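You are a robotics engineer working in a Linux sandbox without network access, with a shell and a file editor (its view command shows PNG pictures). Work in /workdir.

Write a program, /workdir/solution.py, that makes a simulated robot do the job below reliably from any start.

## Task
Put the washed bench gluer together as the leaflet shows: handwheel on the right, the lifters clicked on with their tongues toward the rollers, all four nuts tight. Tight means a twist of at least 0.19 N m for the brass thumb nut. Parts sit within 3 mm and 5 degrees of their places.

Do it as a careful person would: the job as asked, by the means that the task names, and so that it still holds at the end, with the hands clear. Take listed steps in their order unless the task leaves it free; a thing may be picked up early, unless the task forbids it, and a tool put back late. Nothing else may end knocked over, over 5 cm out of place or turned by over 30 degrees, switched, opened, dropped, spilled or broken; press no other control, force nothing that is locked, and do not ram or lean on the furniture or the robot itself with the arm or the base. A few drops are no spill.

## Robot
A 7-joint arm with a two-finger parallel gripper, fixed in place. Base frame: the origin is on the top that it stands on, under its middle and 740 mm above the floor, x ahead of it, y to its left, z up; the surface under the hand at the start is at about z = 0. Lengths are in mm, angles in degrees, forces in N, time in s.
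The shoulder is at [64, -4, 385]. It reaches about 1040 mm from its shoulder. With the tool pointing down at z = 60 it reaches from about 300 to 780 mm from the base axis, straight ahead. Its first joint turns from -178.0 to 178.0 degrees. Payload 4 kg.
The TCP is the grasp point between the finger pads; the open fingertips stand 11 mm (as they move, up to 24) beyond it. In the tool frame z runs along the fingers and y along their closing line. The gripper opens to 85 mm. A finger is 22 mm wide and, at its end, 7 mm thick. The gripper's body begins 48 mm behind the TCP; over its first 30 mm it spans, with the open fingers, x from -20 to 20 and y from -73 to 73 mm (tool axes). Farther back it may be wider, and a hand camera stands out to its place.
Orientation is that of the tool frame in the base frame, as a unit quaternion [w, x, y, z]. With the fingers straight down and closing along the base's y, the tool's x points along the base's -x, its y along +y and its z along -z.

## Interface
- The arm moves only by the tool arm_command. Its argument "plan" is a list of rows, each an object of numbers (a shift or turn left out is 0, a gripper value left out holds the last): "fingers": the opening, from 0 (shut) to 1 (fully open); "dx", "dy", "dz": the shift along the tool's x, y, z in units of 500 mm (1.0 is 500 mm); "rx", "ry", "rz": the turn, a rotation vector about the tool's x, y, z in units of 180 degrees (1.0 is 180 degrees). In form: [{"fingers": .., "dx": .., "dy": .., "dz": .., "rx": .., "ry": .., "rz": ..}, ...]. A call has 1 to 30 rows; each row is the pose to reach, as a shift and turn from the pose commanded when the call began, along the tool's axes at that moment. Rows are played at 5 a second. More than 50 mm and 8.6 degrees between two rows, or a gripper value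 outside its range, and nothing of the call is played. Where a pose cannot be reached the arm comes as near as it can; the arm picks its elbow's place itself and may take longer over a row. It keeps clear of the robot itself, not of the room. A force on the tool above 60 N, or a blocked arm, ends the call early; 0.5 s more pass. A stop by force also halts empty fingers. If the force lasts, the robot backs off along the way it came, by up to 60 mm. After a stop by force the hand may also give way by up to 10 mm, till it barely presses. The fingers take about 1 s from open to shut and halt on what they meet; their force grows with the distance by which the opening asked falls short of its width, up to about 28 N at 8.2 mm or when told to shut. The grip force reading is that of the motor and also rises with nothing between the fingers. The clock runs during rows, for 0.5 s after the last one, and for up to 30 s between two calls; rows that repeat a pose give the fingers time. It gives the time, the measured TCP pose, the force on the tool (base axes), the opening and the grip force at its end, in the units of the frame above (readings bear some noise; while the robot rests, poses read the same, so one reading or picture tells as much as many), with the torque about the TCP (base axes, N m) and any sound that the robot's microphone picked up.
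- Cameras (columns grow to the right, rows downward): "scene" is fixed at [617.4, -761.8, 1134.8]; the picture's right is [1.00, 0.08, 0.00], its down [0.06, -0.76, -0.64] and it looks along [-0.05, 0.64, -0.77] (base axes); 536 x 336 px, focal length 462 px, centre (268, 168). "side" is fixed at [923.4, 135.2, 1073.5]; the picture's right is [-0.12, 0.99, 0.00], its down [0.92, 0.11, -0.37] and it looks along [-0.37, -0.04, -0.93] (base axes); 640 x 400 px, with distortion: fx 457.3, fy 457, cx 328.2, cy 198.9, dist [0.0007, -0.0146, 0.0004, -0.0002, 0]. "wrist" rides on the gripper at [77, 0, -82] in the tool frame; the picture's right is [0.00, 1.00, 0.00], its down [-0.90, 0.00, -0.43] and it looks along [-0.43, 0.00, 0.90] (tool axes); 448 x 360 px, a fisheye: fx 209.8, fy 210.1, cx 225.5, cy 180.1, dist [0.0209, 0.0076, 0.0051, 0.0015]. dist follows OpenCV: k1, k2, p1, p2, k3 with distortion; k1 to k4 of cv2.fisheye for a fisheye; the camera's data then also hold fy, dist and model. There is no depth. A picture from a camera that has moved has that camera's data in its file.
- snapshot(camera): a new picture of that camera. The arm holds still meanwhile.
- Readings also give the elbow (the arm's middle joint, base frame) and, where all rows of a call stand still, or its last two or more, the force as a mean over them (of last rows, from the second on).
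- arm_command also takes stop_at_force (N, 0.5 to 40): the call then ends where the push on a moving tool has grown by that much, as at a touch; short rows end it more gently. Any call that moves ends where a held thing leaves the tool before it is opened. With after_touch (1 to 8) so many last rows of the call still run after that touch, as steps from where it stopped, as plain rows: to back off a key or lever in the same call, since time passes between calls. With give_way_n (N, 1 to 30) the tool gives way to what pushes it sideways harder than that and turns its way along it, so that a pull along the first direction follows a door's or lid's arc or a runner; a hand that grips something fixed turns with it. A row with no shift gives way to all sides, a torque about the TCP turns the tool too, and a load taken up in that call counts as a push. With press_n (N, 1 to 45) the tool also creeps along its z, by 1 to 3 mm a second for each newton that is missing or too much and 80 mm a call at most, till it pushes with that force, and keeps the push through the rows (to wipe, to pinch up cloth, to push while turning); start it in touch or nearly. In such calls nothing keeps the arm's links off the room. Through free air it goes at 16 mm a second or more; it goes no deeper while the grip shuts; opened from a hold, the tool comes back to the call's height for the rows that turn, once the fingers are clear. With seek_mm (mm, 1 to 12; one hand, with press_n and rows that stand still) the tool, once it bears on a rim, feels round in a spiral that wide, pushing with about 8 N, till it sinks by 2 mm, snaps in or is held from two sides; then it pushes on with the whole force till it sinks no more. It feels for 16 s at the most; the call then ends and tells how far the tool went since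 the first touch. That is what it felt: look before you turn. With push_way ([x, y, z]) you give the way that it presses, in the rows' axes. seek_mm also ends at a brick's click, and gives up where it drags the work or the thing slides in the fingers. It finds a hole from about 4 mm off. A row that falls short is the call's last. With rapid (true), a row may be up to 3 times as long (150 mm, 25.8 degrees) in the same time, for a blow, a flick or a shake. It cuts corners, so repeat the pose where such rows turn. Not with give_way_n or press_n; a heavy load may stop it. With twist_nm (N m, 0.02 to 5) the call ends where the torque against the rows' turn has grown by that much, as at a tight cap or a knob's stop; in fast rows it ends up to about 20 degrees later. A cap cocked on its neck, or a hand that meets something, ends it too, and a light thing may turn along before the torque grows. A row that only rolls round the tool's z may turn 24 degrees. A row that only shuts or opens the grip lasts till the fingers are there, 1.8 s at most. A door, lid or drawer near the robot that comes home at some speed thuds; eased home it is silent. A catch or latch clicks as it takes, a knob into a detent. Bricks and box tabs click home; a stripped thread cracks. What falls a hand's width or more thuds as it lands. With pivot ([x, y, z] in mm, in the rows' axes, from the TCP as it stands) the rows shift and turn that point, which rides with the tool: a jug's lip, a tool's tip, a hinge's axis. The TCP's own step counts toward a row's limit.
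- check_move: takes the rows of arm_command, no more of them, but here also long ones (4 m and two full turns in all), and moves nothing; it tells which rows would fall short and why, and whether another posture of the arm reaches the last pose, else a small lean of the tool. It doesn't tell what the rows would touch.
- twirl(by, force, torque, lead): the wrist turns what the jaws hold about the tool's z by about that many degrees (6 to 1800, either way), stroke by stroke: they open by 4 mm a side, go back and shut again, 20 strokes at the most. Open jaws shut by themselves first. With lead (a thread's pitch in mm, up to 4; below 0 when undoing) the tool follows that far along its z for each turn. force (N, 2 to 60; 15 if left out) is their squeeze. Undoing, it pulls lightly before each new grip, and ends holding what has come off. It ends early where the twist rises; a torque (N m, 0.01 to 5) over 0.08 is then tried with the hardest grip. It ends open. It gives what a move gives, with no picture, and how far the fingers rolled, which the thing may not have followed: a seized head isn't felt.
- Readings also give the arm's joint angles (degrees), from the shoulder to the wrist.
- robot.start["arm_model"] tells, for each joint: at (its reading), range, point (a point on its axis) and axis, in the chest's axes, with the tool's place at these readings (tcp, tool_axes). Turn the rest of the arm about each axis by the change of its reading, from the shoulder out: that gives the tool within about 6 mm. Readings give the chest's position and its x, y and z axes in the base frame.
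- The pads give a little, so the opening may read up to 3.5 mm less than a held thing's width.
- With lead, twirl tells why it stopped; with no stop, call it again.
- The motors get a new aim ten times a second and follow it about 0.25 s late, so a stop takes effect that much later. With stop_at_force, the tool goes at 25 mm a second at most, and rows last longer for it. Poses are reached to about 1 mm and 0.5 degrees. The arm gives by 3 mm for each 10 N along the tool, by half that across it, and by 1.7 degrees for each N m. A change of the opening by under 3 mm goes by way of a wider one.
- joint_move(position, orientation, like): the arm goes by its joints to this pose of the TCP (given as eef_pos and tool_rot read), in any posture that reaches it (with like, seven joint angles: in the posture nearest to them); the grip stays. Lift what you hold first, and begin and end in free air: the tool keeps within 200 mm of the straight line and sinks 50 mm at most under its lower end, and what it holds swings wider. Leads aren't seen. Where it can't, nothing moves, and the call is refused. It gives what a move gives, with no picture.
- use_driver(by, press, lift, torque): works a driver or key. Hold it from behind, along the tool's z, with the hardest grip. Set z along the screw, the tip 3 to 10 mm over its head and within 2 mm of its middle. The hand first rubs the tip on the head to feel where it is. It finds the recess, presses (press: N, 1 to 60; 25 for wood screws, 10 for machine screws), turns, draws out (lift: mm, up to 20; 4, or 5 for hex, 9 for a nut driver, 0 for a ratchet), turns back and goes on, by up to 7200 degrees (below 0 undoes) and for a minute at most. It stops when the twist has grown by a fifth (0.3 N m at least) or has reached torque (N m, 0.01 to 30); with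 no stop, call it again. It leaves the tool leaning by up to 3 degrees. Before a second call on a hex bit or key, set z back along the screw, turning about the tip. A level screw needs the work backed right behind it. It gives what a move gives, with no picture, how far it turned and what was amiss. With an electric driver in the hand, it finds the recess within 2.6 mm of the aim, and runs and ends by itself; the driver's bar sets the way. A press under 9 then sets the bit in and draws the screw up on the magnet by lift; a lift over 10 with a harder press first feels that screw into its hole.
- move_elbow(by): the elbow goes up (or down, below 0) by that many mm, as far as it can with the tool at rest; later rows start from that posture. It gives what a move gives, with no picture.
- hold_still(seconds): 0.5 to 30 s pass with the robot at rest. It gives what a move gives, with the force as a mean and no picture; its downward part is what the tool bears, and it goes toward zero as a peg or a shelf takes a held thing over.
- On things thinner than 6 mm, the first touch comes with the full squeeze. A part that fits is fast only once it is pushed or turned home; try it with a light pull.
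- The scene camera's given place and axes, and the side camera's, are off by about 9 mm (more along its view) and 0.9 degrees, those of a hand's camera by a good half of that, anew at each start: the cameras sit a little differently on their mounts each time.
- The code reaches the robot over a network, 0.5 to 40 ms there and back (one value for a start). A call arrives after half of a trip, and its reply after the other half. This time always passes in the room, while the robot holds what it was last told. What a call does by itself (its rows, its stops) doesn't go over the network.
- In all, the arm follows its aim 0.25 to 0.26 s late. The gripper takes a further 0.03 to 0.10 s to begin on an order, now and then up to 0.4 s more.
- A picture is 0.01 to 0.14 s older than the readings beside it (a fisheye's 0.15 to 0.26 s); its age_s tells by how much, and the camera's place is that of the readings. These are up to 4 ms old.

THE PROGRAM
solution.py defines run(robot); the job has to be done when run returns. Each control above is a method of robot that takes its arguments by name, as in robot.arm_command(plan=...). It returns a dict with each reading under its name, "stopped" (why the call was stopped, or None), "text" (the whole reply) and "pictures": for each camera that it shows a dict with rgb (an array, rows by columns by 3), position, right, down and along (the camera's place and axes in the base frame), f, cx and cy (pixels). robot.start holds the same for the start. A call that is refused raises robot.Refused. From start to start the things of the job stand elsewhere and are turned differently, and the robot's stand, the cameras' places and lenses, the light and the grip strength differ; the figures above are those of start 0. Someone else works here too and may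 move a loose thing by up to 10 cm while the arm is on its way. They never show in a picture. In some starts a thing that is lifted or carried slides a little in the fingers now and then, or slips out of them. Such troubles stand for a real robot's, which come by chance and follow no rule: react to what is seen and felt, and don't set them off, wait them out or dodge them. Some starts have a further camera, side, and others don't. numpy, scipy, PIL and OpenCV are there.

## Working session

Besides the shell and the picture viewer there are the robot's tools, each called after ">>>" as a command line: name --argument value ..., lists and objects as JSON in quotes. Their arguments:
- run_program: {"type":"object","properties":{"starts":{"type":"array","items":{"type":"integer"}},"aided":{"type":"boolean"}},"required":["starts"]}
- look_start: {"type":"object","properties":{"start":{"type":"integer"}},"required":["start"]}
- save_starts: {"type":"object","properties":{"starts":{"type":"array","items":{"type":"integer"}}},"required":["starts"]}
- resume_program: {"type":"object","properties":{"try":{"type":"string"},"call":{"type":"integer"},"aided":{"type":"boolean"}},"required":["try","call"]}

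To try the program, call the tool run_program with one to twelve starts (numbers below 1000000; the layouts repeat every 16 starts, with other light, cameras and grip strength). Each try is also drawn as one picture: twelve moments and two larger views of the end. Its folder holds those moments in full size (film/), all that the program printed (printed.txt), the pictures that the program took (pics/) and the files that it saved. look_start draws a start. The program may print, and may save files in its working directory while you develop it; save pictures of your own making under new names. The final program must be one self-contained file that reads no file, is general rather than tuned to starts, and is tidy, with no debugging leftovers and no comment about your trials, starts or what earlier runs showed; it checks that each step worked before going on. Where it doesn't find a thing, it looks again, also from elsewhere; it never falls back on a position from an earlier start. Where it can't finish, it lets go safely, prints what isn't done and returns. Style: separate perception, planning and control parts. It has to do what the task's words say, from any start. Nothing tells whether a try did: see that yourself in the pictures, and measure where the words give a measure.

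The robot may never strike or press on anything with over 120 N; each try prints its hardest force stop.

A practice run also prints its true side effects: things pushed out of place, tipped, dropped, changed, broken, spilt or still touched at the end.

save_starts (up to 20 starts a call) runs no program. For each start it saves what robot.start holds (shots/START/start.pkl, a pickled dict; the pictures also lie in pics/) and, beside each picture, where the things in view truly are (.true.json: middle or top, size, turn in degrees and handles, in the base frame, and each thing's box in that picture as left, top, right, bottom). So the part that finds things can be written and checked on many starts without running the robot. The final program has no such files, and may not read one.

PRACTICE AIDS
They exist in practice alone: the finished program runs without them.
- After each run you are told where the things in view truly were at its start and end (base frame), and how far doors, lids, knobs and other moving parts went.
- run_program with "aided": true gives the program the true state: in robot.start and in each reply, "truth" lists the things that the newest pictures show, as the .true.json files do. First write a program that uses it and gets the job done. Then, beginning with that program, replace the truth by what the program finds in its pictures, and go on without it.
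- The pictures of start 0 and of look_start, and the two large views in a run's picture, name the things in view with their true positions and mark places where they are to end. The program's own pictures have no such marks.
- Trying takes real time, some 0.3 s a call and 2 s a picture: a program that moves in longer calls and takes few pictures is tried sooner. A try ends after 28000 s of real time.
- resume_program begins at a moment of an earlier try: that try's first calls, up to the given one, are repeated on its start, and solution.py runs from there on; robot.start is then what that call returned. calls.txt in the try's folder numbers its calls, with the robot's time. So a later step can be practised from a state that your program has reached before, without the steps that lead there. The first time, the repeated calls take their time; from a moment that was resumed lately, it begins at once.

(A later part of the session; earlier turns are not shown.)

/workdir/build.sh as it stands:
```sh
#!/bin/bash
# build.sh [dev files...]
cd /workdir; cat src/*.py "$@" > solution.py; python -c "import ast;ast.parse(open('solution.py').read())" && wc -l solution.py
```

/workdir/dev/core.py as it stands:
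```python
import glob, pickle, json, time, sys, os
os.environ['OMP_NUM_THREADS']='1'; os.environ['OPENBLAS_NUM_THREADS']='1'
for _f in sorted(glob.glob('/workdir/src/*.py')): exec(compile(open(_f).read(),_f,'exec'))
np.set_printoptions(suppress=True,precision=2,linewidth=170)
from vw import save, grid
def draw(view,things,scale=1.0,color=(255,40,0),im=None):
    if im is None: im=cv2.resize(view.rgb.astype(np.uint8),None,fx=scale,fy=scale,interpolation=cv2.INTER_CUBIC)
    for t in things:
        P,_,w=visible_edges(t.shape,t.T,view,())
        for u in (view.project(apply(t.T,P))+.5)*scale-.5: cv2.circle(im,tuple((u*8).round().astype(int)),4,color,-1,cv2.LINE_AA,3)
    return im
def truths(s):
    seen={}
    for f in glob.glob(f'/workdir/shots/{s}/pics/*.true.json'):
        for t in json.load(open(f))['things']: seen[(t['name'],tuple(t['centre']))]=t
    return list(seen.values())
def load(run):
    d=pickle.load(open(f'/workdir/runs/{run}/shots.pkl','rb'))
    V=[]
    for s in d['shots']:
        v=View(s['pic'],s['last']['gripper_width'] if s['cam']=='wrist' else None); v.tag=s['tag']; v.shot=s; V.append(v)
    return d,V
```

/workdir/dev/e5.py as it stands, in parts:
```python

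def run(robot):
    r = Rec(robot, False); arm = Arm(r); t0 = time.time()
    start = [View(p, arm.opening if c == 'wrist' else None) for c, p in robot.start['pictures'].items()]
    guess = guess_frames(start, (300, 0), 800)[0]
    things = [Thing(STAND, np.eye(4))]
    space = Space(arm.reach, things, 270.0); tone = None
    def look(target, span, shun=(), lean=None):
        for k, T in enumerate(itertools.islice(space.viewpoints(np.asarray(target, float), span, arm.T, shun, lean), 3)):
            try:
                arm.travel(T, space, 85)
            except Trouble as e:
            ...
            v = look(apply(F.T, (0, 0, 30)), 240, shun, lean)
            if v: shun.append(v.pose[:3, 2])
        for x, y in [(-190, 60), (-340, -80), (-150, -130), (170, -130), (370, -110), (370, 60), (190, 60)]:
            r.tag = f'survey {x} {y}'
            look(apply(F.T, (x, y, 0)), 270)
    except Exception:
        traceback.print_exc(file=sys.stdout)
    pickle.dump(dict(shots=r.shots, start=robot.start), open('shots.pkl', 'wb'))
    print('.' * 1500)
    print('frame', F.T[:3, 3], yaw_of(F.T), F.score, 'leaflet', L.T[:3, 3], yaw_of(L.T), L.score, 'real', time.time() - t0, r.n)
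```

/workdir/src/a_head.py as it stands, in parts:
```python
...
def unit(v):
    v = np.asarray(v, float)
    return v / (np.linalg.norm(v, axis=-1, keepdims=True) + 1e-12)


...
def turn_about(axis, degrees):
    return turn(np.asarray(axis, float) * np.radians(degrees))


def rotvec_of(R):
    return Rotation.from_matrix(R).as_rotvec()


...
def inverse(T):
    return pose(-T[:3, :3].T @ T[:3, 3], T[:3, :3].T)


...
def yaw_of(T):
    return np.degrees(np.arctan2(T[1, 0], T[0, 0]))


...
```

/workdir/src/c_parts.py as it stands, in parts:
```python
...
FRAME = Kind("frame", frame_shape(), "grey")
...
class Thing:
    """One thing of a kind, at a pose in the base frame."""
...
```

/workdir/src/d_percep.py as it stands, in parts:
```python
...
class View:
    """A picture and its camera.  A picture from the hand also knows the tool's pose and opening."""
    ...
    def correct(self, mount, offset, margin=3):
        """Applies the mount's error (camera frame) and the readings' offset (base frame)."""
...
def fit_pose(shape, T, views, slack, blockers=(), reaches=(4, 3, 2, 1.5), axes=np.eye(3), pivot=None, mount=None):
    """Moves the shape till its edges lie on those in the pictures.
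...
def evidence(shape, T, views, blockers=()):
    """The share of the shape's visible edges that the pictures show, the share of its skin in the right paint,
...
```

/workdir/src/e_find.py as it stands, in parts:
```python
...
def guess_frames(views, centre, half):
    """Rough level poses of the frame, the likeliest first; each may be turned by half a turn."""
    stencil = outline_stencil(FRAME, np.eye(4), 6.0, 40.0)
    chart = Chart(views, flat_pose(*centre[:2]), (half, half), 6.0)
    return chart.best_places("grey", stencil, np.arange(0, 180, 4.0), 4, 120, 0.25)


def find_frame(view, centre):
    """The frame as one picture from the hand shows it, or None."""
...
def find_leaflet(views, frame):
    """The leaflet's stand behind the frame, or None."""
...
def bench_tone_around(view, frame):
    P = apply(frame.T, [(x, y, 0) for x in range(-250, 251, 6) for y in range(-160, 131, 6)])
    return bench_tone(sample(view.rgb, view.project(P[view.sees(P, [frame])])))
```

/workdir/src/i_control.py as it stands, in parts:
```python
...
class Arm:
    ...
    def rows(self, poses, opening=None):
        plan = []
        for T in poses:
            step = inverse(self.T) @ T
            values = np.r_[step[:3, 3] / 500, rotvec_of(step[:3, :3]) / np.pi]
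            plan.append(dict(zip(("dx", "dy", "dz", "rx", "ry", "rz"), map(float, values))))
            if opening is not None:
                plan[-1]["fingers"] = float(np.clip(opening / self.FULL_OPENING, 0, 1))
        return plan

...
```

>>> run_program --starts '[0,1,2,3,4,5,6,7]' --aided true

```text
start 0: the program ran to its end; ended at 42 s after 41 calls; force stops 0; side effects: none; picture: runs/010_start0/film.png
truly, at the start (base frame, mm): glue trough middle [304.0, -152.0, 14.0], turned 72.0 degrees; brass glue roller middle [301.0, 37.0, 25.0], turned -30.0 degrees; rubber feed roller middle [236.0, 68.0, 24.0], turned -30.0 degrees; blue bearing block middle [668.0, 143.0, 17.0], turned -53.0 degrees; black top strap middle [775.0, 414.0, 6.0], turned 153.0 degrees; blue bearing block middle [717.0, 260.0, 17.0], turned -38.0 degrees; black top strap middle [588.0, 67.0, 6.0], turned 93.0 degrees; feed table middle [626.0, 447.0, 22.0], turned 53.0 degrees; brass thumb nut middle [661.0, 200.0, 6.0], turned 121.0 degrees; brass thumb nut middle [682.0, 339.0, 6.0], turned 6.0 degrees; brass thumb nut middle [805.0, 226.0, 6.0], turned 138.0 degrees; brass thumb nut middle [814.0, 496.0, 6.0], turned 102.0 degrees; white sheet lifter middle [437.0, -10.0, 12.0], turned 97.0 degrees; white sheet lifter middle [542.0, 95.0, 12.0], turned 135.0 degrees; white sheet lifter middle [752.0, 164.0, 12.0], turned 17.0 degrees; leaflet middle [316.0, 422.0, 133.0], turned 53.0 degrees
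truly, at the end (base frame, mm): glue trough middle [304.0, -152.0, 14.0], turned 72.0 degrees; brass glue roller middle [301.0, 37.0, 25.0], turned -30.0 degrees; rubber feed roller middle [236.0, 68.0, 24.0], turned -30.0 degrees; blue bearing block middle [668.0, 143.0, 17.0], turned -53.0 degrees; black top strap middle [775.0, 414.0, 6.0], turned 153.0 degrees; blue bearing block middle [717.0, 260.0, 17.0], turned -38.0 degrees; black top strap middle [588.0, 67.0, 6.0], turned 93.0 degrees; feed table middle [626.0, 447.0, 22.0], turned 53.0 degrees; brass thumb nut middle [661.0, 200.0, 6.0], turned 121.0 degrees; brass thumb nut middle [682.0, 339.0, 6.0], turned 6.0 degrees; brass thumb nut middle [805.0, 226.0, 6.0], turned 138.0 degrees; brass thumb nut middle [814.0, 496.0, 6.0], turned 102.0 degrees; white sheet lifter middle [437.0, -10.0, 12.0], turned 97.0 degrees; white sheet lifter middle [542.0, 95.0, 12.0], turned 135.0 degrees; white sheet lifter middle [752.0, 164.0, 12.0], turned 17.0 degrees; feed table rest middle [627.0, 446.0, 6.0], turned 53.0 degrees
 -67.] elbow off 13.0 [-33.  25.  -4. 136.   4.  20. -72.] [-30.  24.   0. 136.   0.  19. -67.]
look survey -150 -130 0 err 1.8 coords [ -5.   0.   0. -70.] elbow off 31.0 [-11.  36.  -8. 109.   8.  36. -77.] [ -5.  36.   0. 109.   0.  36. -70.]
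look survey 170 -130 0 err 2.6 coords [ 16.   0.   0. -72.] elbow off 25.0 [ 13.  68. -10.  37.  10.  76. -75.] [ 16.  67.   0.  37.   0.  76. -72.]
look survey 370 -110 0 err 2.0 coords [ 23.   1. -25. -72.] elbow off 34.0 [ 18.  66. -12.  47.  13.  42. -78.] [ 23.  65.   0.  48.   0.  41. -72.]
look survey 370 60 0 err 2.1 coords [ 34.   2. -25. -72.] elbow off 39.0 [ 29.  60. -11.  62.  15.  33. -81.] [ 34.  60.   0.  62.   0.  34. -72.]
look survey 190 60 0 err 0.9 coords [ 32.   0.   0. -72.] elbow off 39.0 [ 27.  61. -14.  52.  13.  68. -78.] [ 32.  60.   0.  53.   0.  67. -72.]
............................................................................................................................................................................................................................................................................................................................................................................................................................................................................................................................................................................................................................................................................................................................................................................................................................................................................................................................................................................................................................................................................................................................................................................................................................................................................................................................................................................................................................................................................................................................................................
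frame [491.14 195.46   1.08] 44.794770529332496 0.8572627519430498 leaflet [319.7  426.67   2.12] 53.26847535425405 0.6565188755675002 real 42.62312150001526 41

start 1: the program ran to its end; ended at 51 s after 43 calls; force stops 0; side effects: none; picture: runs/010_start1/film.png
truly, at the start (base frame, mm): glue trough middle [676.0, 454.0, 14.0], turned -89.0 degrees; brass glue roller middle [609.0, 296.0, 25.0], turned 63.0 degrees; rubber feed roller middle [581.0, 229.0, 24.0], turned 63.0 degrees; blue bearing block middle [510.0, 414.0, 17.0], turned 113.0 degrees; black top strap middle [170.0, 335.0, 6.0], turned 44.0 degrees; blue bearing block middle [-72.0, 358.0, 17.0], turned 25.0 degrees; black top strap middle [0.0, 330.0, 6.0], turned -26.0 degrees; feed table middle [309.0, 221.0, 15.0], turned -168.0 degrees; brass thumb nut middle [341.0, 429.0, 6.0], turned 90.0 degrees; brass thumb nut middle [194.0, 439.0, 6.0], turned 1.0 degrees; brass thumb nut middle [97.0, 427.0, 6.0], turned 109.0 degrees; brass thumb nut middle [59.0, 365.0, 6.0], turned 121.0 degrees; white sheet lifter middle [402.0, 430.0, 12.0], turned 59.0 degrees; white sheet lifter middle [453.0, 475.0, 12.0], turned -80.0 degrees; white sheet lifter middle [270.0, 473.0, 12.0], turned 171.0 degrees; feed table rest middle [110.0, 225.0, 6.0], turned -180.0 degrees
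truly, at the end (base frame, mm): glue trough middle [676.0, 454.0, 14.0], turned -89.0 degrees; brass glue roller middle [609.0, 296.0, 25.0], turned 63.0 degrees; rubber feed roller middle [581.0, 229.0, 24.0], turned 63.0 degrees; blue bearing block middle [510.0, 414.0, 17.0], turned 113.0 degrees; black top strap middle [170.0, 335.0, 6.0], turned 44.0 degrees; blue bearing block middle [-72.0, 358.0, 17.0], turned 25.0 degrees; black top strap middle [0.0, 330.0, 6.0], turned -26.0 degrees; feed table middle [309.0, 221.0, 15.0], turned -168.0 degrees; brass thumb nut middle [341.0, 429.0, 6.0], turned 90.0 degrees; brass thumb nut middle [194.0, 439.0, 6.0], turned 1.0 degrees; brass thumb nut middle [97.0, 427.0, 6.0], turned 109.0 degrees; brass thumb nut middle [59.0, 365.0, 6.0], turned 121.0 degrees; white sheet lifter middle [402.0, 430.0, 12.0], turned 59.0 degrees; white sheet lifter middle [453.0, 475.0, 12.0], turned -80.0 degrees; white sheet lifter middle [270.0, 473.0, 12.0], turned 171.0 degrees; feed table rest middle [110.0, 225.0, 6.0], turned -180.0 degrees
ords [ 32.  -0. -12.  24.] elbow off 19.0 [ 36.  66.  13.  40. -13.  63.  28.] [32. 66.  0. 39.  0. 63. 24.]
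look survey -150 -130 0 err 1.2 coords [45.  0. -0. 24.] elbow off 23.0 [ 49.  61.  12.  50. -11.  69.  29.] [45. 61.  0. 49.  0. 69. 24.]
look survey 170 -130 0 err 2.9 coords [77. -0.  0. 70.] elbow off 27.0 [ 72.  39.  -8. 102.   8.  40.  64.] [ 77.  38.   0. 102.   0.  40.  70.]
look survey 370 -110 0 err 1.6 coords [ 90.   0.   0. -66.] elbow off 24.0 [ 98.  30.  12. 104.  -8.  47. -59.] [ 90.  30.   0. 104.   0.  47. -66.]
look survey 370 60 0 err 0.5 coords [ 89.  -0.   0. -84.] elbow off 17.0 [ 80.  10.  -9. 137.   3.  33. -86.] [ 89.  10.   0. 137.   0.  33. -84.]
look survey 190 60 0 err 1.6 coords [ 56.  -0.  -0. -67.] elbow off 11.0 [ 55.  24.  -1. 136.   2.  21. -69.] [ 56.  24.   0. 136.   0.  20. -67.]
............................................................................................................................................................................................................................................................................................................................................................................................................................................................................................................................................................................................................................................................................................................................................................................................................................................................................................................................................................................................................................................................................................................................................................................................................................................................................................................................................................................................................................................................................................................................................................
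frame [366.31 300.49   4.78] -179.78240903751532 0.7461319337150659 leaflet [384.86  25.14   7.3 ] 178.80966702965375 0.5871515962562104 real 51.30258750915527 43

start 2: the program ran to its end; ended at 44 s after 42 calls; force stops 0; side effects: none; picture: runs/010_start2/film.png
truly, at the start (base frame, mm): glue trough middle [625.0, 415.0, 14.0], turned 178.0 degrees; brass glue roller middle [674.0, 276.0, 25.0], turned 99.0 degrees; rubber feed roller middle [691.0, 206.0, 24.0], turned 99.0 degrees; blue bearing block middle [405.0, 221.0, 17.0], turned -134.0 degrees; black top strap middle [-34.0, 415.0, 6.0], turned 67.0 degrees; blue bearing block middle [15.0, 510.0, 17.0], turned 65.0 degrees; black top strap middle [170.0, 491.0, 6.0], turned 107.0 degrees; feed table middle [149.0, 298.0, 22.0], turned -173.0 degrees; brass thumb nut middle [261.0, 459.0, 6.0], turned -72.0 degrees; brass thumb nut middle [265.0, 518.0, 6.0], turned 176.0 degrees; brass thumb nut middle [148.0, 379.0, 6.0], turned 146.0 degrees; brass thumb nut middle [72.0, 383.0, 6.0], turned -56.0 degrees; white sheet lifter middle [482.0, 445.0, 12.0], turned 159.0 degrees; white sheet lifter middle [411.0, 460.0, 12.0], turned 22.0 degrees; white sheet lifter middle [254.0, 381.0, 12.0], turned 28.0 degrees; leaflet middle [417.0, 30.0, 133.0], turned -171.0 degrees
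truly, at the end (base frame, mm): glue trough middle [625.0, 415.0, 14.0], turned 178.0 degrees; brass glue roller middle [674.0, 276.0, 25.0], turned 99.0 degrees; rubber feed roller middle [691.0, 206.0, 24.0], turned 99.0 degrees; blue bearing block middle [405.0, 221.0, 17.0], turned -134.0 degrees; black top strap middle [-34.0, 415.0, 6.0], turned 67.0 degrees; blue bearing block middle [15.0, 510.0, 17.0], turned 65.0 degrees; black top strap middle [170.0, 491.0, 6.0], turned 107.0 degrees; feed table middle [149.0, 298.0, 22.0], turned -173.0 degrees; brass thumb nut middle [261.0, 459.0, 6.0], turned -72.0 degrees; brass thumb nut middle [265.0, 518.0, 6.0], turned 176.0 degrees; brass thumb nut middle [148.0, 379.0, 6.0], turned 146.0 degrees; brass thumb nut middle [72.0, 383.0, 6.0], turned -56.0 degrees; white sheet lifter middle [482.0, 445.0, 12.0], turned 159.0 degrees; white sheet lifter middle [411.0, 460.0, 12.0], turned 22.0 degrees; white sheet lifter middle [254.0, 381.0, 12.0], turned 28.0 degrees; feed table rest middle [149.0, 299.0, 6.0], turned -173.0 degrees
 38. -14.  63. -92.] [ 26.  68.   0.  37.   0.  63. -97.]
look survey -150 -130 0 err 1.8 coords [ 37.   0.   0. -97.] elbow off 18.0 [ 41.  61.  11.  51. -11.  69. -91.] [ 37.  62.   0.  50.   0.  69. -97.]
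look survey 170 -130 0 err 1.8 coords [  63.   -0.   -0. -121.] elbow off 30.0 [  70.   38.   12.  104.  -12.   39. -110.] [  63.   38.    0.  104.    0.   39. -121.]
look survey 370 -110 0 err 1.4 coords [  87.   -0.    0. -120.] elbow off 14.0 [  92.   33.    7.  115.   -7.   32. -113.] [  87.   33.    0.  115.    0.   32. -120.]
look survey 370 60 0 err 0.6 coords [ 87.  -0.   0. -44.] elbow off 37.0 [ 76.  24. -13. 137.  16.  20. -61.] [ 87.  24.   0. 137.   0.  19. -44.]
look survey 190 60 0 err 1.2 coords [ 50.   0.   0. -45.] elbow off 27.0 [ 45.  28.  -7. 128.   9.  25. -54.] [ 50.  27.   0. 128.   0.  25. -45.]
............................................................................................................................................................................................................................................................................................................................................................................................................................................................................................................................................................................................................................................................................................................................................................................................................................................................................................................................................................................................................................................................................................................................................................................................................................................................................................................................................................................................................................................................................................................................................................
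frame [417.02 305.93   1.16] -179.92867497136325 0.732923058968698 leaflet [423.54  23.86   1.78] -171.05515632459924 0.7216181493620997 real 47.98923110961914 42

start 3: the program ran to its end; ended at 47 s after 44 calls; force stops 0; side effects: none; picture: runs/010_start3/film.png
truly, at the start (base frame, mm): glue trough middle [702.0, -228.0, 14.0], turned 142.0 degrees; brass glue roller middle [655.0, -328.0, 25.0], turned 55.0 degrees; rubber feed roller middle [618.0, -390.0, 24.0], turned 55.0 degrees; blue bearing block middle [374.0, -191.0, 17.0], turned 65.0 degrees; black top strap middle [293.0, -47.0, 6.0], turned 162.0 degrees; blue bearing block middle [382.0, 45.0, 17.0], turned 149.0 degrees; black top strap middle [181.0, 201.0, 6.0], turned -73.0 degrees; feed table middle [327.0, 205.0, 10.0], turned -31.0 degrees; brass thumb nut middle [490.0, -10.0, 6.0], turned -52.0 degrees; brass thumb nut middle [465.0, 50.0, 6.0], turned -75.0 degrees; brass thumb nut middle [413.0, 153.0, 6.0], turned 138.0 degrees; brass thumb nut middle [248.0, 120.0, 6.0], turned -97.0 degrees; white sheet lifter middle [614.0, -25.0, 12.0], turned -129.0 degrees; white sheet lifter middle [591.0, -86.0, 12.0], turned -147.0 degrees; white sheet lifter middle [540.0, 34.0, 12.0], turned -5.0 degrees; leaflet middle [310.0, -388.0, 133.0], turned 147.0 degrees
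truly, at the end (base frame, mm): glue trough middle [702.0, -228.0, 14.0], turned 142.0 degrees; brass glue roller middle [655.0, -328.0, 25.0], turned 55.0 degrees; rubber feed roller middle [618.0, -390.0, 24.0], turned 55.0 degrees; blue bearing block middle [374.0, -191.0, 17.0], turned 65.0 degrees; black top strap middle [293.0, -47.0, 6.0], turned 162.0 degrees; blue bearing block middle [382.0, 45.0, 17.0], turned 149.0 degrees; black top strap middle [181.0, 201.0, 6.0], turned -73.0 degrees; feed table middle [327.0, 205.0, 10.0], turned -31.0 degrees; brass thumb nut middle [490.0, -10.0, 6.0], turned -52.0 degrees; brass thumb nut middle [465.0, 50.0, 6.0], turned -75.0 degrees; brass thumb nut middle [413.0, 153.0, 6.0], turned 138.0 degrees; brass thumb nut middle [248.0, 120.0, 6.0], turned -97.0 degrees; white sheet lifter middle [614.0, -25.0, 12.0], turned -129.0 degrees; white sheet lifter middle [591.0, -86.0, 12.0], turned -147.0 degrees; white sheet lifter middle [540.0, 34.0, 12.0], turned -5.0 degrees; feed table rest middle [202.0, -25.0, 6.0], turned 135.0 degrees
  0. -12.   0.] elbow off 15.0 [-22.  68.  12.  34. -12.  66.   4.] [-25.  68.   0.  34.   0.  66.   0.]
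look survey -150 -130 0 err 2.1 coords [-15.  -0.   0.   0.] elbow off 21.0 [-11.  58.  10.  56.  -9.  66.   6.] [-15.  58.   0.  56.   0.  66.   0.]
look survey 170 -130 0 err 2.1 coords [11. -0. -0.  0.] elbow off 6.0 [ 13.  33.   3. 113.  -3.  33.   3.] [ 11.  33.   0. 113.   0.  34.   0.]
look survey 370 -110 0 err 1.9 coords [44. -0.  0. -0.] elbow off 19.0 [ 40.  27.  -5. 128.   4.  25.  -4.] [ 44.  27.   0. 128.   0.  25.  -0.]
look survey 370 60 0 err 0.9 coords [43. -0. 12. -0.] elbow off 12.0 [ 41.  26.  -2. 142.   3.  24.  -3.] [ 43.  26.   0. 142.   0.  24.  -0.]
look survey 190 60 0 err 1.9 coords [-13.  -0.  -0.  -0.] elbow off 9.0 [ -8.  22.   7. 140.  -9.  18.  10.] [-13.  22.   0. 140.   0.  17.  -0.]
............................................................................................................................................................................................................................................................................................................................................................................................................................................................................................................................................................................................................................................................................................................................................................................................................................................................................................................................................................................................................................................................................................................................................................................................................................................................................................................................................................................................................................................................................................................................................................
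frame [ 446.44 -141.73    3.41] 134.9484425298062 0.804687908015803 leaflet [ 319.22 -386.68    2.22] 147.4636921615404 0.5649390360318046 real 49.625438928604126 44

start 4: the program ran to its end; ended at 67 s after 46 calls; force stops 0; side effects: none; picture: runs/010_start4/film.png
truly, at the start (base frame, mm): glue trough middle [385.0, -59.0, 14.0], turned 55.0 degrees; brass glue roller middle [291.0, -12.0, 25.0], turned -49.0 degrees; rubber feed roller middle [239.0, 39.0, 24.0], turned -49.0 degrees; blue bearing block middle [426.0, 295.0, 17.0], turned -43.0 degrees; black top strap middle [721.0, 214.0, 6.0], turned 141.0 degrees; blue bearing block middle [448.0, 258.0, 17.0], turned -31.0 degrees; black top strap middle [778.0, 369.0, 6.0], turned 122.0 degrees; feed table middle [652.0, 401.0, 22.0], turned 12.0 degrees; brass thumb nut middle [627.0, 255.0, 6.0], turned -39.0 degrees; brass thumb nut middle [695.0, 292.0, 6.0], turned -60.0 degrees; brass thumb nut middle [808.0, 229.0, 6.0], turned 14.0 degrees; brass thumb nut middle [839.0, 326.0, 6.0], turned -137.0 degrees; white sheet lifter middle [578.0, -46.0, 12.0], turned 111.0 degrees; white sheet lifter middle [641.0, 199.0, 12.0], turned -7.0 degrees; white sheet lifter middle [651.0, 95.0, 12.0], turned 40.0 degrees; roller rest middle [263.0, 11.0, 14.0], turned 41.0 degrees
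truly, at the end (base frame, mm): glue trough middle [385.0, -59.0, 14.0], turned 55.0 degrees; brass glue roller middle [291.0, -12.0, 25.0], turned -49.0 degrees; rubber feed roller middle [239.0, 39.0, 24.0], turned -49.0 degrees; blue bearing block middle [426.0, 295.0, 17.0], turned -43.0 degrees; black top strap middle [721.0, 214.0, 6.0], turned 141.0 degrees; blue bearing block middle [448.0, 258.0, 17.0], turned -31.0 degrees; black top strap middle [778.0, 369.0, 6.0], turned 122.0 degrees; feed table middle [652.0, 401.0, 22.0], turned 12.0 degrees; brass thumb nut middle [627.0, 255.0, 6.0], turned -39.0 degrees; brass thumb nut middle [695.0, 292.0, 6.0], turned -60.0 degrees; brass thumb nut middle [808.0, 229.0, 6.0], turned 14.0 degrees; brass thumb nut middle [839.0, 326.0, 6.0], turned -137.0 degrees; white sheet lifter middle [578.0, -46.0, 12.0], turned 111.0 degrees; white sheet lifter middle [641.0, 199.0, 12.0], turned -7.0 degrees; white sheet lifter middle [651.0, 95.0, 12.0], turned 40.0 degrees; feed table rest middle [652.0, 400.0, 6.0], turned 12.0 degrees
40 -80 0 err 1.0 coords [-13.  -0.  -0.  67.] elbow off 39.0 [  1.  27.  18. 137. -25.  20.  94.] [-13.  26.   0. 137.   0.  17.  67.]
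look survey -150 -130 0 err 1.3 coords [ 6. -0.  0. 70.] elbow off 52.0 [ 18.  38.  18. 109. -18.  36.  86.] [  6.  37.   0. 109.   0.  34.  70.]
look survey 170 -130 0 err 1.3 coords [23. -0. -0. 72.] elbow off 20.0 [ 26.  69.  15.  36. -14.  77.  77.] [23. 69.  0. 35.  0. 76. 72.]
look survey 370 -110 0 err 2.8 coords [ 30.  -1. -25.  72.] elbow off 25.0 [ 34.  67.  14.  47. -16.  43.  79.] [30. 67.  0. 47.  0. 41. 72.]
look survey 370 60 0 err 1.4 coords [ 41.  -1. -25.  72.] elbow off 27.0 [ 46.  61.  12.  61. -16.  34.  81.] [41. 61.  0. 60.  0. 34. 72.]
look survey 190 60 0 err 1.1 coords [39.  0.  0. 72.] elbow off 27.0 [ 44.  62.  13.  52. -12.  68.  78.] [39. 61.  0. 51.  0. 67. 72.]
............................................................................................................................................................................................................................................................................................................................................................................................................................................................................................................................................................................................................................................................................................................................................................................................................................................................................................................................................................................................................................................................................................................................................................................................................................................................................................................................................................................................................................................................................................................................................................
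frame [494.28 201.31  -7.59] 44.74371105824298 0.8663093794941871 leaflet [357.52 457.29  -4.34] 37.439669352562035 0.6884588120744748 real 56.473164796829224 46

start 5: the program ran to its end; ended at 58 s after 43 calls; force stops 0; side effects: none; picture: runs/010_start5/film.png
truly, at the start (base frame, mm): glue trough middle [322.0, -159.0, 14.0], turned -103.0 degrees; brass glue roller middle [321.0, 41.0, 25.0], turned -18.0 degrees; rubber feed roller middle [251.0, 58.0, 24.0], turned -18.0 degrees; blue bearing block middle [475.0, -25.0, 17.0], turned 114.0 degrees; black top strap middle [677.0, 354.0, 6.0], turned 42.0 degrees; blue bearing block middle [861.0, 463.0, 17.0], turned -130.0 degrees; black top strap middle [513.0, 352.0, 6.0], turned -116.0 degrees; feed table middle [708.0, 327.0, 22.0], turned -133.0 degrees; brass thumb nut middle [745.0, 175.0, 6.0], turned -66.0 degrees; brass thumb nut middle [767.0, 292.0, 6.0], turned 43.0 degrees; brass thumb nut middle [644.0, 306.0, 6.0], turned -166.0 degrees; brass thumb nut middle [778.0, 347.0, 6.0], turned 169.0 degrees; white sheet lifter middle [501.0, 51.0, 12.0], turned 168.0 degrees; white sheet lifter middle [656.0, 93.0, 12.0], turned 140.0 degrees; white sheet lifter middle [569.0, 118.0, 12.0], turned -17.0 degrees; leaflet middle [341.0, 437.0, 133.0], turned 43.0 degrees
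truly, at the end (base frame, mm): glue trough middle [322.0, -159.0, 14.0], turned -103.0 degrees; brass glue roller middle [321.0, 41.0, 25.0], turned -18.0 degrees; rubber feed roller middle [251.0, 58.0, 24.0], turned -18.0 degrees; blue bearing block middle [475.0, -25.0, 17.0], turned 114.0 degrees; black top strap middle [677.0, 354.0, 6.0], turned 42.0 degrees; blue bearing block middle [861.0, 463.0, 17.0], turned -130.0 degrees; black top strap middle [513.0, 352.0, 6.0], turned -116.0 degrees; feed table middle [708.0, 327.0, 22.0], turned -133.0 degrees; brass thumb nut middle [745.0, 175.0, 6.0], turned -66.0 degrees; brass thumb nut middle [767.0, 292.0, 6.0], turned 43.0 degrees; brass thumb nut middle [644.0, 306.0, 6.0], turned -166.0 degrees; brass thumb nut middle [778.0, 347.0, 6.0], turned 169.0 degrees; white sheet lifter middle [501.0, 51.0, 12.0], turned 168.0 degrees; white sheet lifter middle [656.0, 93.0, 12.0], turned 140.0 degrees; white sheet lifter middle [569.0, 118.0, 12.0], turned -17.0 degrees; feed table rest middle [612.0, 435.0, 6.0], turned 45.0 degrees
340 -80 0 err 1.2 coords [-14.   0.  -0.  67.] elbow off 33.0 [ -1.  26.  16. 137. -22.  19.  90.] [-14.  26.   0. 137.   0.  17.  67.]
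look survey -150 -130 0 err 1.8 coords [ 5. -0.  0. 70.] elbow off 38.0 [ 15.  37.  14. 109. -15.  35.  84.] [  5.  37.   0. 109.   0.  34.  70.]
look survey 170 -130 0 err 1.7 coords [22. -0.  0. 72.] elbow off 16.0 [ 26.  68.  12.  37. -12.  76.  76.] [22. 68.  0. 37.  0. 75. 72.]
look survey 370 -110 0 err 1.0 coords [ 30.  -1. -25.  72.] elbow off 19.0 [ 33.  67.  11.  48. -13.  41.  78.] [30. 67.  0. 48.  0. 40. 72.]
look survey 370 60 0 err 1.3 coords [ 41.  -2. -25.  72.] elbow off 16.0 [ 45.  61.   9.  62. -10.  32.  78.] [41. 61.  0. 61.  0. 33. 72.]
look survey 190 60 0 err 1.1 coords [39.  0. -0. 72.] elbow off 18.0 [ 42.  61.  10.  52. -10.  67.  77.] [39. 61.  0. 53.  0. 66. 72.]
............................................................................................................................................................................................................................................................................................................................................................................................................................................................................................................................................................................................................................................................................................................................................................................................................................................................................................................................................................................................................................................................................................................................................................................................................................................................................................................................................................................................................................................................................................................................................................
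frame [491.77 198.41  -8.45] 44.777834582490726 0.8632152283774592 leaflet [341.58 439.82  -6.8 ] 43.22357608492026 0.6241059626369807 real 52.02942967414856 43

start 6: the program ran to its end; ended at 8 s after 7 calls; force stops 0; side effects: none; picture: runs/010_start6/film.png
truly, at the start (base frame, mm): glue trough middle [598.0, 403.0, 14.0], turned 126.0 degrees; brass glue roller middle [643.0, 288.0, 25.0], turned 89.0 degrees; rubber feed roller middle [647.0, 216.0, 24.0], turned 89.0 degrees; blue bearing block middle [-2.0, 386.0, 17.0], turned 135.0 degrees; black top strap middle [369.0, 201.0, 6.0], turned 105.0 degrees; blue bearing block middle [422.0, 489.0, 17.0], turned -93.0 degrees; black top strap middle [241.0, 500.0, 6.0], turned -112.0 degrees; feed table middle [140.0, 366.0, 10.0], turned -128.0 degrees; brass thumb nut middle [347.0, 481.0, 6.0], turned 149.0 degrees; brass thumb nut middle [184.0, 347.0, 6.0], turned -118.0 degrees; brass thumb nut middle [111.0, 394.0, 6.0], turned -39.0 degrees; brass thumb nut middle [44.0, 493.0, 6.0], turned -150.0 degrees; white sheet lifter middle [487.0, 422.0, 12.0], turned 139.0 degrees; white sheet lifter middle [413.0, 427.0, 12.0], turned -138.0 degrees; white sheet lifter middle [260.0, 368.0, 12.0], turned -56.0 degrees; leaflet middle [463.0, 48.0, 133.0], turned 173.0 degrees
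truly, at the end (base frame, mm): glue trough middle [598.0, 403.0, 14.0], turned 126.0 degrees; brass glue roller middle [643.0, 288.0, 25.0], turned 89.0 degrees; rubber feed roller middle [647.0, 216.0, 24.0], turned 89.0 degrees; blue bearing block middle [-2.0, 386.0, 17.0], turned 135.0 degrees; black top strap middle [369.0, 201.0, 6.0], turned 105.0 degrees; blue bearing block middle [422.0, 489.0, 17.0], turned -93.0 degrees; black top strap middle [241.0, 500.0, 6.0], turned -112.0 degrees; feed table middle [140.0, 366.0, 10.0], turned -128.0 degrees; brass thumb nut middle [347.0, 481.0, 6.0], turned 149.0 degrees; brass thumb nut middle [184.0, 347.0, 6.0], turned -118.0 degrees; brass thumb nut middle [111.0, 394.0, 6.0], turned -39.0 degrees; brass thumb nut middle [44.0, 493.0, 6.0], turned -150.0 degrees; white sheet lifter middle [487.0, 422.0, 12.0], turned 139.0 degrees; white sheet lifter middle [413.0, 427.0, 12.0], turned -138.0 degrees; white sheet lifter middle [260.0, 368.0, 12.0], turned -56.0 degrees; leaflet middle [463.0, 48.0, 133.0], turned 173.0 degrees
look high 0 err 0.8 coords [ 55.  -0.  -0. 112.] elbow off 41.0 [ 41.  22. -19.  97.   8.  63. 105.] [ 55.  20.   0.  97.   0.  62. 112.]
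look leaf 0 err 1.1 coords [20. -0. -0. 86.] elbow off 6.0 [ 18.   9.  -2. 104.   0.  67.  86.] [ 20.   9.   0. 103.   0.  67.  86.]
Traceback (most recent call last):
  File "solution.py", line 1004, in run
    assert L.score > .5
           ^^^^^^^^^^^^
AssertionError
............................................................................................................................................................................................................................................................................................................................................................................................................................................................................................................................................................................................................................................................................................................................................................................................................................................................................................................................................................................................................................................................................................................................................................................................................................................................................................................................................................................................................................................................................................................................................................
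frame [420.8  305.95 -11.21] 179.84142672474047 0.8149799860683005 leaflet [471.13  40.49 -11.04] 171.3083974243139 0.37141306895386883 real 10.124619007110596 7

start 7: the program ran to its end; ended at 45 s after 41 calls; force stops 0; side effects: none; picture: runs/010_start7/film.png
truly, at the start (base frame, mm): glue trough middle [491.0, -48.0, 14.0], turned -10.0 degrees; brass glue roller middle [312.0, -7.0, 25.0], turned -22.0 degrees; rubber feed roller middle [243.0, 15.0, 24.0], turned -22.0 degrees; blue bearing block middle [575.0, 64.0, 17.0], turned -138.0 degrees; black top strap middle [688.0, 94.0, 6.0], turned 120.0 degrees; blue bearing block middle [781.0, 470.0, 17.0], turned 40.0 degrees; black top strap middle [604.0, 307.0, 6.0], turned 6.0 degrees; feed table middle [544.0, 406.0, 22.0], turned 47.0 degrees; brass thumb nut middle [705.0, 267.0, 6.0], turned 140.0 degrees; brass thumb nut middle [713.0, 335.0, 6.0], turned 24.0 degrees; brass thumb nut middle [766.0, 314.0, 6.0], turned 67.0 degrees; brass thumb nut middle [849.0, 298.0, 6.0], turned 71.0 degrees; white sheet lifter middle [585.0, -10.0, 12.0], turned -123.0 degrees; white sheet lifter middle [586.0, 134.0, 12.0], turned 151.0 degrees; white sheet lifter middle [644.0, 249.0, 12.0], turned 145.0 degrees; leaflet middle [247.0, 366.0, 133.0], turned 51.0 degrees
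truly, at the end (base frame, mm): glue trough middle [491.0, -48.0, 14.0], turned -10.0 degrees; brass glue roller middle [312.0, -7.0, 25.0], turned -22.0 degrees; rubber feed roller middle [243.0, 15.0, 24.0], turned -22.0 degrees; blue bearing block middle [575.0, 64.0, 17.0], turned -138.0 degrees; black top strap middle [688.0, 94.0, 6.0], turned 120.0 degrees; blue bearing block middle [781.0, 470.0, 17.0], turned 40.0 degrees; black top strap middle [604.0, 307.0, 6.0], turned 6.0 degrees; feed table middle [544.0, 406.0, 22.0], turned 47.0 degrees; brass thumb nut middle [705.0, 267.0, 6.0], turned 140.0 degrees; brass thumb nut middle [713.0, 335.0, 6.0], turned 24.0 degrees; brass thumb nut middle [766.0, 314.0, 6.0], turned 67.0 degrees; brass thumb nut middle [849.0, 298.0, 6.0], turned 71.0 degrees; white sheet lifter middle [585.0, -10.0, 12.0], turned -123.0 degrees; white sheet lifter middle [586.0, 134.0, 12.0], turned 151.0 degrees; white sheet lifter middle [644.0, 249.0, 12.0], turned 145.0 degrees; feed table rest middle [545.0, 405.0, 6.0], turned 47.0 degrees
0.  -0.  -0.] elbow off 30.0 [-32.  26. -10. 130.  10.  25. -10.] [-24.  25.   0. 130.   0.  25.  -0.]
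look survey -150 -130 0 err 2.0 coords [-2.  0. -0.  0.] elbow off 54.0 [-12.  38. -16. 103.  15.  41. -14.] [ -2.  37.   0. 103.   0.  40.   0.]
look survey 170 -130 0 err 2.1 coords [ 15.  -0.   0. -72.] elbow off 5.0 [ 15.  65.   1.  40.  -1.  75. -71.] [ 15.  66.   0.  39.   0.  75. -72.]
look survey 370 -110 0 err 1.9 coords [ 23.   1. -25. -72.] elbow off 10.0 [ 22.  64.  -1.  50.  -1.  40. -71.] [ 23.  64.   0.  50.   0.  40. -72.]
look survey 370 60 0 err 1.5 coords [ 34.   1. -12. -97.] elbow off 2.0 [ 35.  71.   4.  29.  -5.  68. -95.] [ 34.  72.   0.  28.   0.  68. -97.]
look survey 190 60 0 err 0.3 coords [ 31.  -0.   0. -96.] elbow off 3.0 [ 32.  56.   2.  61.  -2.  63. -95.] [ 31.  56.   0.  61.   0.  63. -96.]
............................................................................................................................................................................................................................................................................................................................................................................................................................................................................................................................................................................................................................................................................................................................................................................................................................................................................................................................................................................................................................................................................................................................................................................................................................................................................................................................................................................................................................................................................................................................................................
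frame [489.5  186.58   8.06] 45.208742402502594 0.8385401040659378 leaflet [243.92 355.2    9.02] 51.25922857099804 0.5256845326630359 real 47.53484010696411 41
```

```bash
cd /workdir; for f in runs/010*/printed.txt; do echo $f; grep -v -e '^look' -e '^\.\.\.' $f | cut -c1-260; done; grep look runs/010_start4/printed.txt | cut -c1-200
```

```text
runs/010_start0/printed.txt
frame [491.14 195.46   1.08] 44.794770529332496 0.8572627519430498 leaflet [319.7  426.67   2.12] 53.26847535425405 0.6565188755675002 real 42.62312150001526 41
runs/010_start1/printed.txt
frame [366.31 300.49   4.78] -179.78240903751532 0.7461319337150659 leaflet [384.86  25.14   7.3 ] 178.80966702965375 0.5871515962562104 real 51.30258750915527 43
runs/010_start2/printed.txt
frame [417.02 305.93   1.16] -179.92867497136325 0.732923058968698 leaflet [423.54  23.86   1.78] -171.05515632459924 0.7216181493620997 real 47.98923110961914 42
runs/010_start3/printed.txt
frame [ 446.44 -141.73    3.41] 134.9484425298062 0.804687908015803 leaflet [ 319.22 -386.68    2.22] 147.4636921615404 0.5649390360318046 real 49.625438928604126 44
runs/010_start4/printed.txt
   [20] check: would fall short: row 19, 20, 21, 22, 23, 24, 25, 26, 27 (row 19: joint 7 at its end (1 is at the shoulder); short by 1.0 mm and 79.0 degrees; another posture of the arm reaches the last pose)
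frame [494.28 201.31  -7.59] 44.74371105824298 0.8663093794941871 leaflet [357.52 457.29  -4.34] 37.439669352562035 0.6884588120744748 real 56.473164796829224 46
runs/010_start5/printed.txt
   [17] check: would fall short: row 19, 20, 21, 22, 23, 24, 25, 26, 27 (row 19: joint 7 at its end (1 is at the shoulder); short by 1.0 mm and 78.0 degrees; another posture of the arm reaches the last pose)
frame [491.77 198.41  -8.45] 44.777834582490726 0.8632152283774592 leaflet [341.58 439.82  -6.8 ] 43.22357608492026 0.6241059626369807 real 52.02942967414856 43
runs/010_start6/printed.txt
Traceback (most recent call last):
  File "solution.py", line 1004, in run
    assert L.score > .5
           ^^^^^^^^^^^^
AssertionError
frame [420.8  305.95 -11.21] 179.84142672474047 0.8149799860683005 leaflet [471.13  40.49 -11.04] 171.3083974243139 0.37141306895386883 real 10.124619007110596 7
runs/010_start7/printed.txt
frame [489.5  186.58   8.06] 45.208742402502594 0.8385401040659378 leaflet [243.92 355.2    9.02] 51.25922857099804 0.5256845326630359 real 47.53484010696411 41
look high 0 err 0.8 coords [ 38.  -0.   0. 111.] elbow off 4.0 [ 38.  19.   1. 100.  -0.  62. 112.] [ 38.  18.   0. 100.   0.  61. 111.]
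look leaf 0 err 3.2 coords [69. -0. -0. 89.] elbow off 19.0 [64. 21. -7. 86.  3. 73. 87.] [69. 21.  0. 85.  0. 73. 89.]
look cal 0 err 3.2 coords [ 29.  -1. -12.  71.] elbow off 13.0 [ 33.  35.   6. 116.  -9.  18.  80.] [ 29.  35.   0. 116.   0.  18.  71.]
look cal 0 err 0.3 coords [ 22.   1. -12. -47.] elbow off 11.0 [ 26.  35.   5. 114. -11.  19. -37.] [ 22.  35.   0. 114.   0.  19. -47.]
look cal 0 err 0.7 coords [  23.    0.    0. -148.] elbow off 68.0 [  38.   40.   23.  104.  -23.   41. -128.] [  23.   39.    0.  103.    0.   38. -148.]
look cal 0 err 0.9 coords [ 44. -18.  -2. 131.] elbow off 41.0 [ 53.  39.  14. 112.  20.  28. 115.] [ 44.  39.   0. 112.   0.  27. 131.]
look survey -190 60 0 err 1.8 coords [31. -0.  0. 92.] elbow off 8.0 [ 35.  26.   6. 138.  -9.  17. 102.] [ 31.  26.   0. 137.   0.  17.  92.]
look survey -340 -80 0 err 1.0 coords [-13.  -0.  -0.  67.] elbow off 39.0 [  1.  27.  18. 137. -25.  20.  94.] [-13.  26.   0. 137.   0.  17.  67.]
look survey -150 -130 0 err 1.3 coords [ 6. -0.  0. 70.] elbow off 52.0 [ 18.  38.  18. 109. -18.  36.  86.] [  6.  37.   0. 109.   0.  34.  70.]
look survey 170 -130 0 err 1.3 coords [23. -0. -0. 72.] elbow off 20.0 [ 26.  69.  15.  36. -14.  77.  77.] [23. 69.  0. 35.  0. 76. 72.]
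look survey 370 -110 0 err 2.8 coords [ 30.  -1. -25.  72.] elbow off 25.0 [ 34.  67.  14.  47. -16.  43.  79.] [30. 67.  0. 47.  0. 41. 72.]
look survey 370 60 0 err 1.4 coords [ 41.  -1. -25.  72.] elbow off 27.0 [ 46.  61.  12.  61. -16.  34.  81.] [41. 61.  0. 60.  0. 34. 72.]
look survey 190 60 0 err 1.1 coords [39.  0.  0. 72.] elbow off 27.0 [ 44.  62.  13.  52. -12.  68.  78.] [39. 61.  0. 51.  0. 67. 72.]
```

```bash
cd /workdir && python - <<'EOF'
p='src/i_control.py'; s=open(p).read()
s=s.replace('''        plan = []
        for T in poses:
            step = inverse(self.T) @ T
            values = np.r_[step[:3, 3] / 500, rotvec_of(step[:3, :3]) / np.pi]
''','''        plan, spin = [], np.zeros(3)
        for T in poses:
            step = inverse(self.T) @ T
            short = rotvec_of(step[:3, :3])
            spin = min(short, short - 2 * np.pi * unit(short), key=lambda r: np.linalg.norm(r - spin))
            values = np.r_[step[:3, 3] / 500, spin / np.pi]
''')
open(p,'w').write(s)
p='dev/e5.py'; s=open(p).read()
s=s.replace("def run(robot):\n","def run(robot):\n    out = sys.stdout; sys.stdout = open('log.txt', 'w', buffering=1)\n")
s=s.replace("    print('.' * 1500)\n","    sys.stdout = out\n")
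s=s.replace("assert L.score > .5","assert L.score > .3")
open(p,'w').write(s)
EOF
./build.sh dev/rec.py dev/e5.py
cd dev; cat >> core.py <<'EOF'
def calibrated(run):
    d,V=load(run)
    start=[View(p,85 if c=='wrist' else None) for c,p in d['start']['pictures'].items()]
    F=find_frame(V[0],guess_frames(start,(300,0),800)[0][:3,3]); tone=bench_tone_around(V[0],F)
    offset=np.median([np.array(v.shot['last']['eef_pos'])-v.tool[:3,3] for v in V],0)
    mount=np.eye(4); T=F.T
    C=[v for v in V if v.tag in('high','cal')]
    for n in range(1,len(C)+1):
        for v in C[:n]: v.correct(mount,offset,7)
        T,mount=fit_pose(FRAME.shape,T,C[:n],(10,10,10,.5,.5,2),reaches=(7,5,4,3,2,1.5),mount=mount)
    for v in V: v.bench=tone; v.correct(mount,offset)
    return d,V,Thing(FRAME,T),mount,offset
EOF
cat > t3.py <<'EOF'
from core import *
for s in (0,1,2,3,4,5,7):
    t0=time.time(); d,V,F,mount,offset=calibrated(f'010_start{s}')
    print(s,F.T[:3,3],np.degrees(rotvec_of(F.T[:3,:3]@turn_about(Z,-yaw_of(F.T))))[:2],round(yaw_of(F.T),2),'mount',mount[:3,3],np.degrees(rotvec_of(mount[:3,:3])),'off',offset,round(time.time()-t0,1))
    print('   ',np.array([evidence(FRAME.shape,F.T,[v])[0] for v in V]))
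    L=find_leaflet(V[:2],F); print('   leaf',L.T[:3,3],yaw_of(L.T),L.score,[(t['centre'],t['yaw']) for t in truths(s) if t['name']=='leaflet'])
EOF
python t3.py
```

```text
1021 solution.py
0 [491.54 194.35   1.5 ] [ 0.03 -0.11] 44.93 mount [-3.53 -0.09 -0.55] [-0.02  0.18 -0.12] off [1.26 0.9  0.04] 2.6
    [0.85 0.86 0.84 0.76 0.83 0.85 0.77 0.   0.73 0.77 0.59 0.69 0.83]
   leaf [309.01 411.54   1.23] 53.19564765930512 0.5671721334690485 [([316.0, 422.0, 133.0], 53.0)]
1 [365.12 309.93   0.1 ] [ 0.05 -0.01] 179.91 mount [ 3.15 -3.98  2.55] [0.33 0.42 0.39] off [-0.15  1.27  0.09] 2.4
    [0.74 0.79 0.79 0.85 0.77 0.77 0.81 0.   0.67 0.64 0.77 0.9  0.67]
   leaf [402.92  27.98  -0.11] 177.82030695555397 0.805190481362307 []
2 [414.28 310.09   1.25] [-0.06  0.09] -179.9 mount [-1.17 -3.56 -1.27] [-0.11  0.47  0.04] off [-0.12  1.15  0.31] 2.4
    [0.73 0.38 0.79 0.74 0.82 0.75 0.67 0.56 0.7  0.79 0.   0.36 0.69]
   leaf [415.13  27.08   1.56] -171.13261136983755 0.766664584708456 [([417.0, 30.0, 133.0], -171.0)]
3 [ 442.66 -144.8     0.71] [ 0.03 -0.16] 135.02 mount [ 0.86 -1.55 -0.4 ] [ 0.57 -0.33  0.03] off [-0.77  0.87  0.28] 2.7
    [0.8  0.76 0.72 0.69 0.75 0.77 0.68 0.   0.67 0.77 0.71 0.61 0.42]
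   leaf [ 311.86 -389.56    0.22] 147.30960278245445 0.6438707641317865 [([310.0, -388.0, 133.0], 147.0)]
4 [491.44 194.43   0.23] [0.15 0.04] 44.38 mount [-4.36  2.1  -7.56] [-0.35 -0.34  0.24] off [-1.33  0.35  0.26] 2.6
    [0.85 0.7  0.88 0.88 0.86 0.79 0.43 0.   0.25 0.33 0.55 0.   0.63]
   leaf [353.7  450.26   0.95] 37.436336971403136 0.6291504701733663 []
5 [491.6  194.7   -1.11] [-0.03  0.18] 45.09 mount [-3.39  3.02 -6.69] [-0.2   0.22 -0.43] off [-1.04 -1.45  0.12] 2.2
    [0.86 0.9  0.86 0.84 0.83 0.86 0.76 0.   0.53 0.79 0.06 0.   0.93]
   leaf [343.53 439.07  -0.71] 43.79414828524694 0.6446367240137909 [([341.0, 437.0, 133.0], 43.0)]
7 [491.31 195.13  -1.57] [ 0.05 -0.  ] 45.15 mount [ 3.63 -6.72  8.01] [0.02 0.49 0.18] off [0.08 1.   0.3 ] 2.3
    [0.84 0.83 0.81 0.77 0.77 0.76 0.49 0.62 0.67 0.59 0.57 0.77 0.7 ]
   leaf [245.64 364.1   -1.41] 51.136239971582654 0.5616494755413487 [([247.0, 366.0, 133.0], 51.0)]
```

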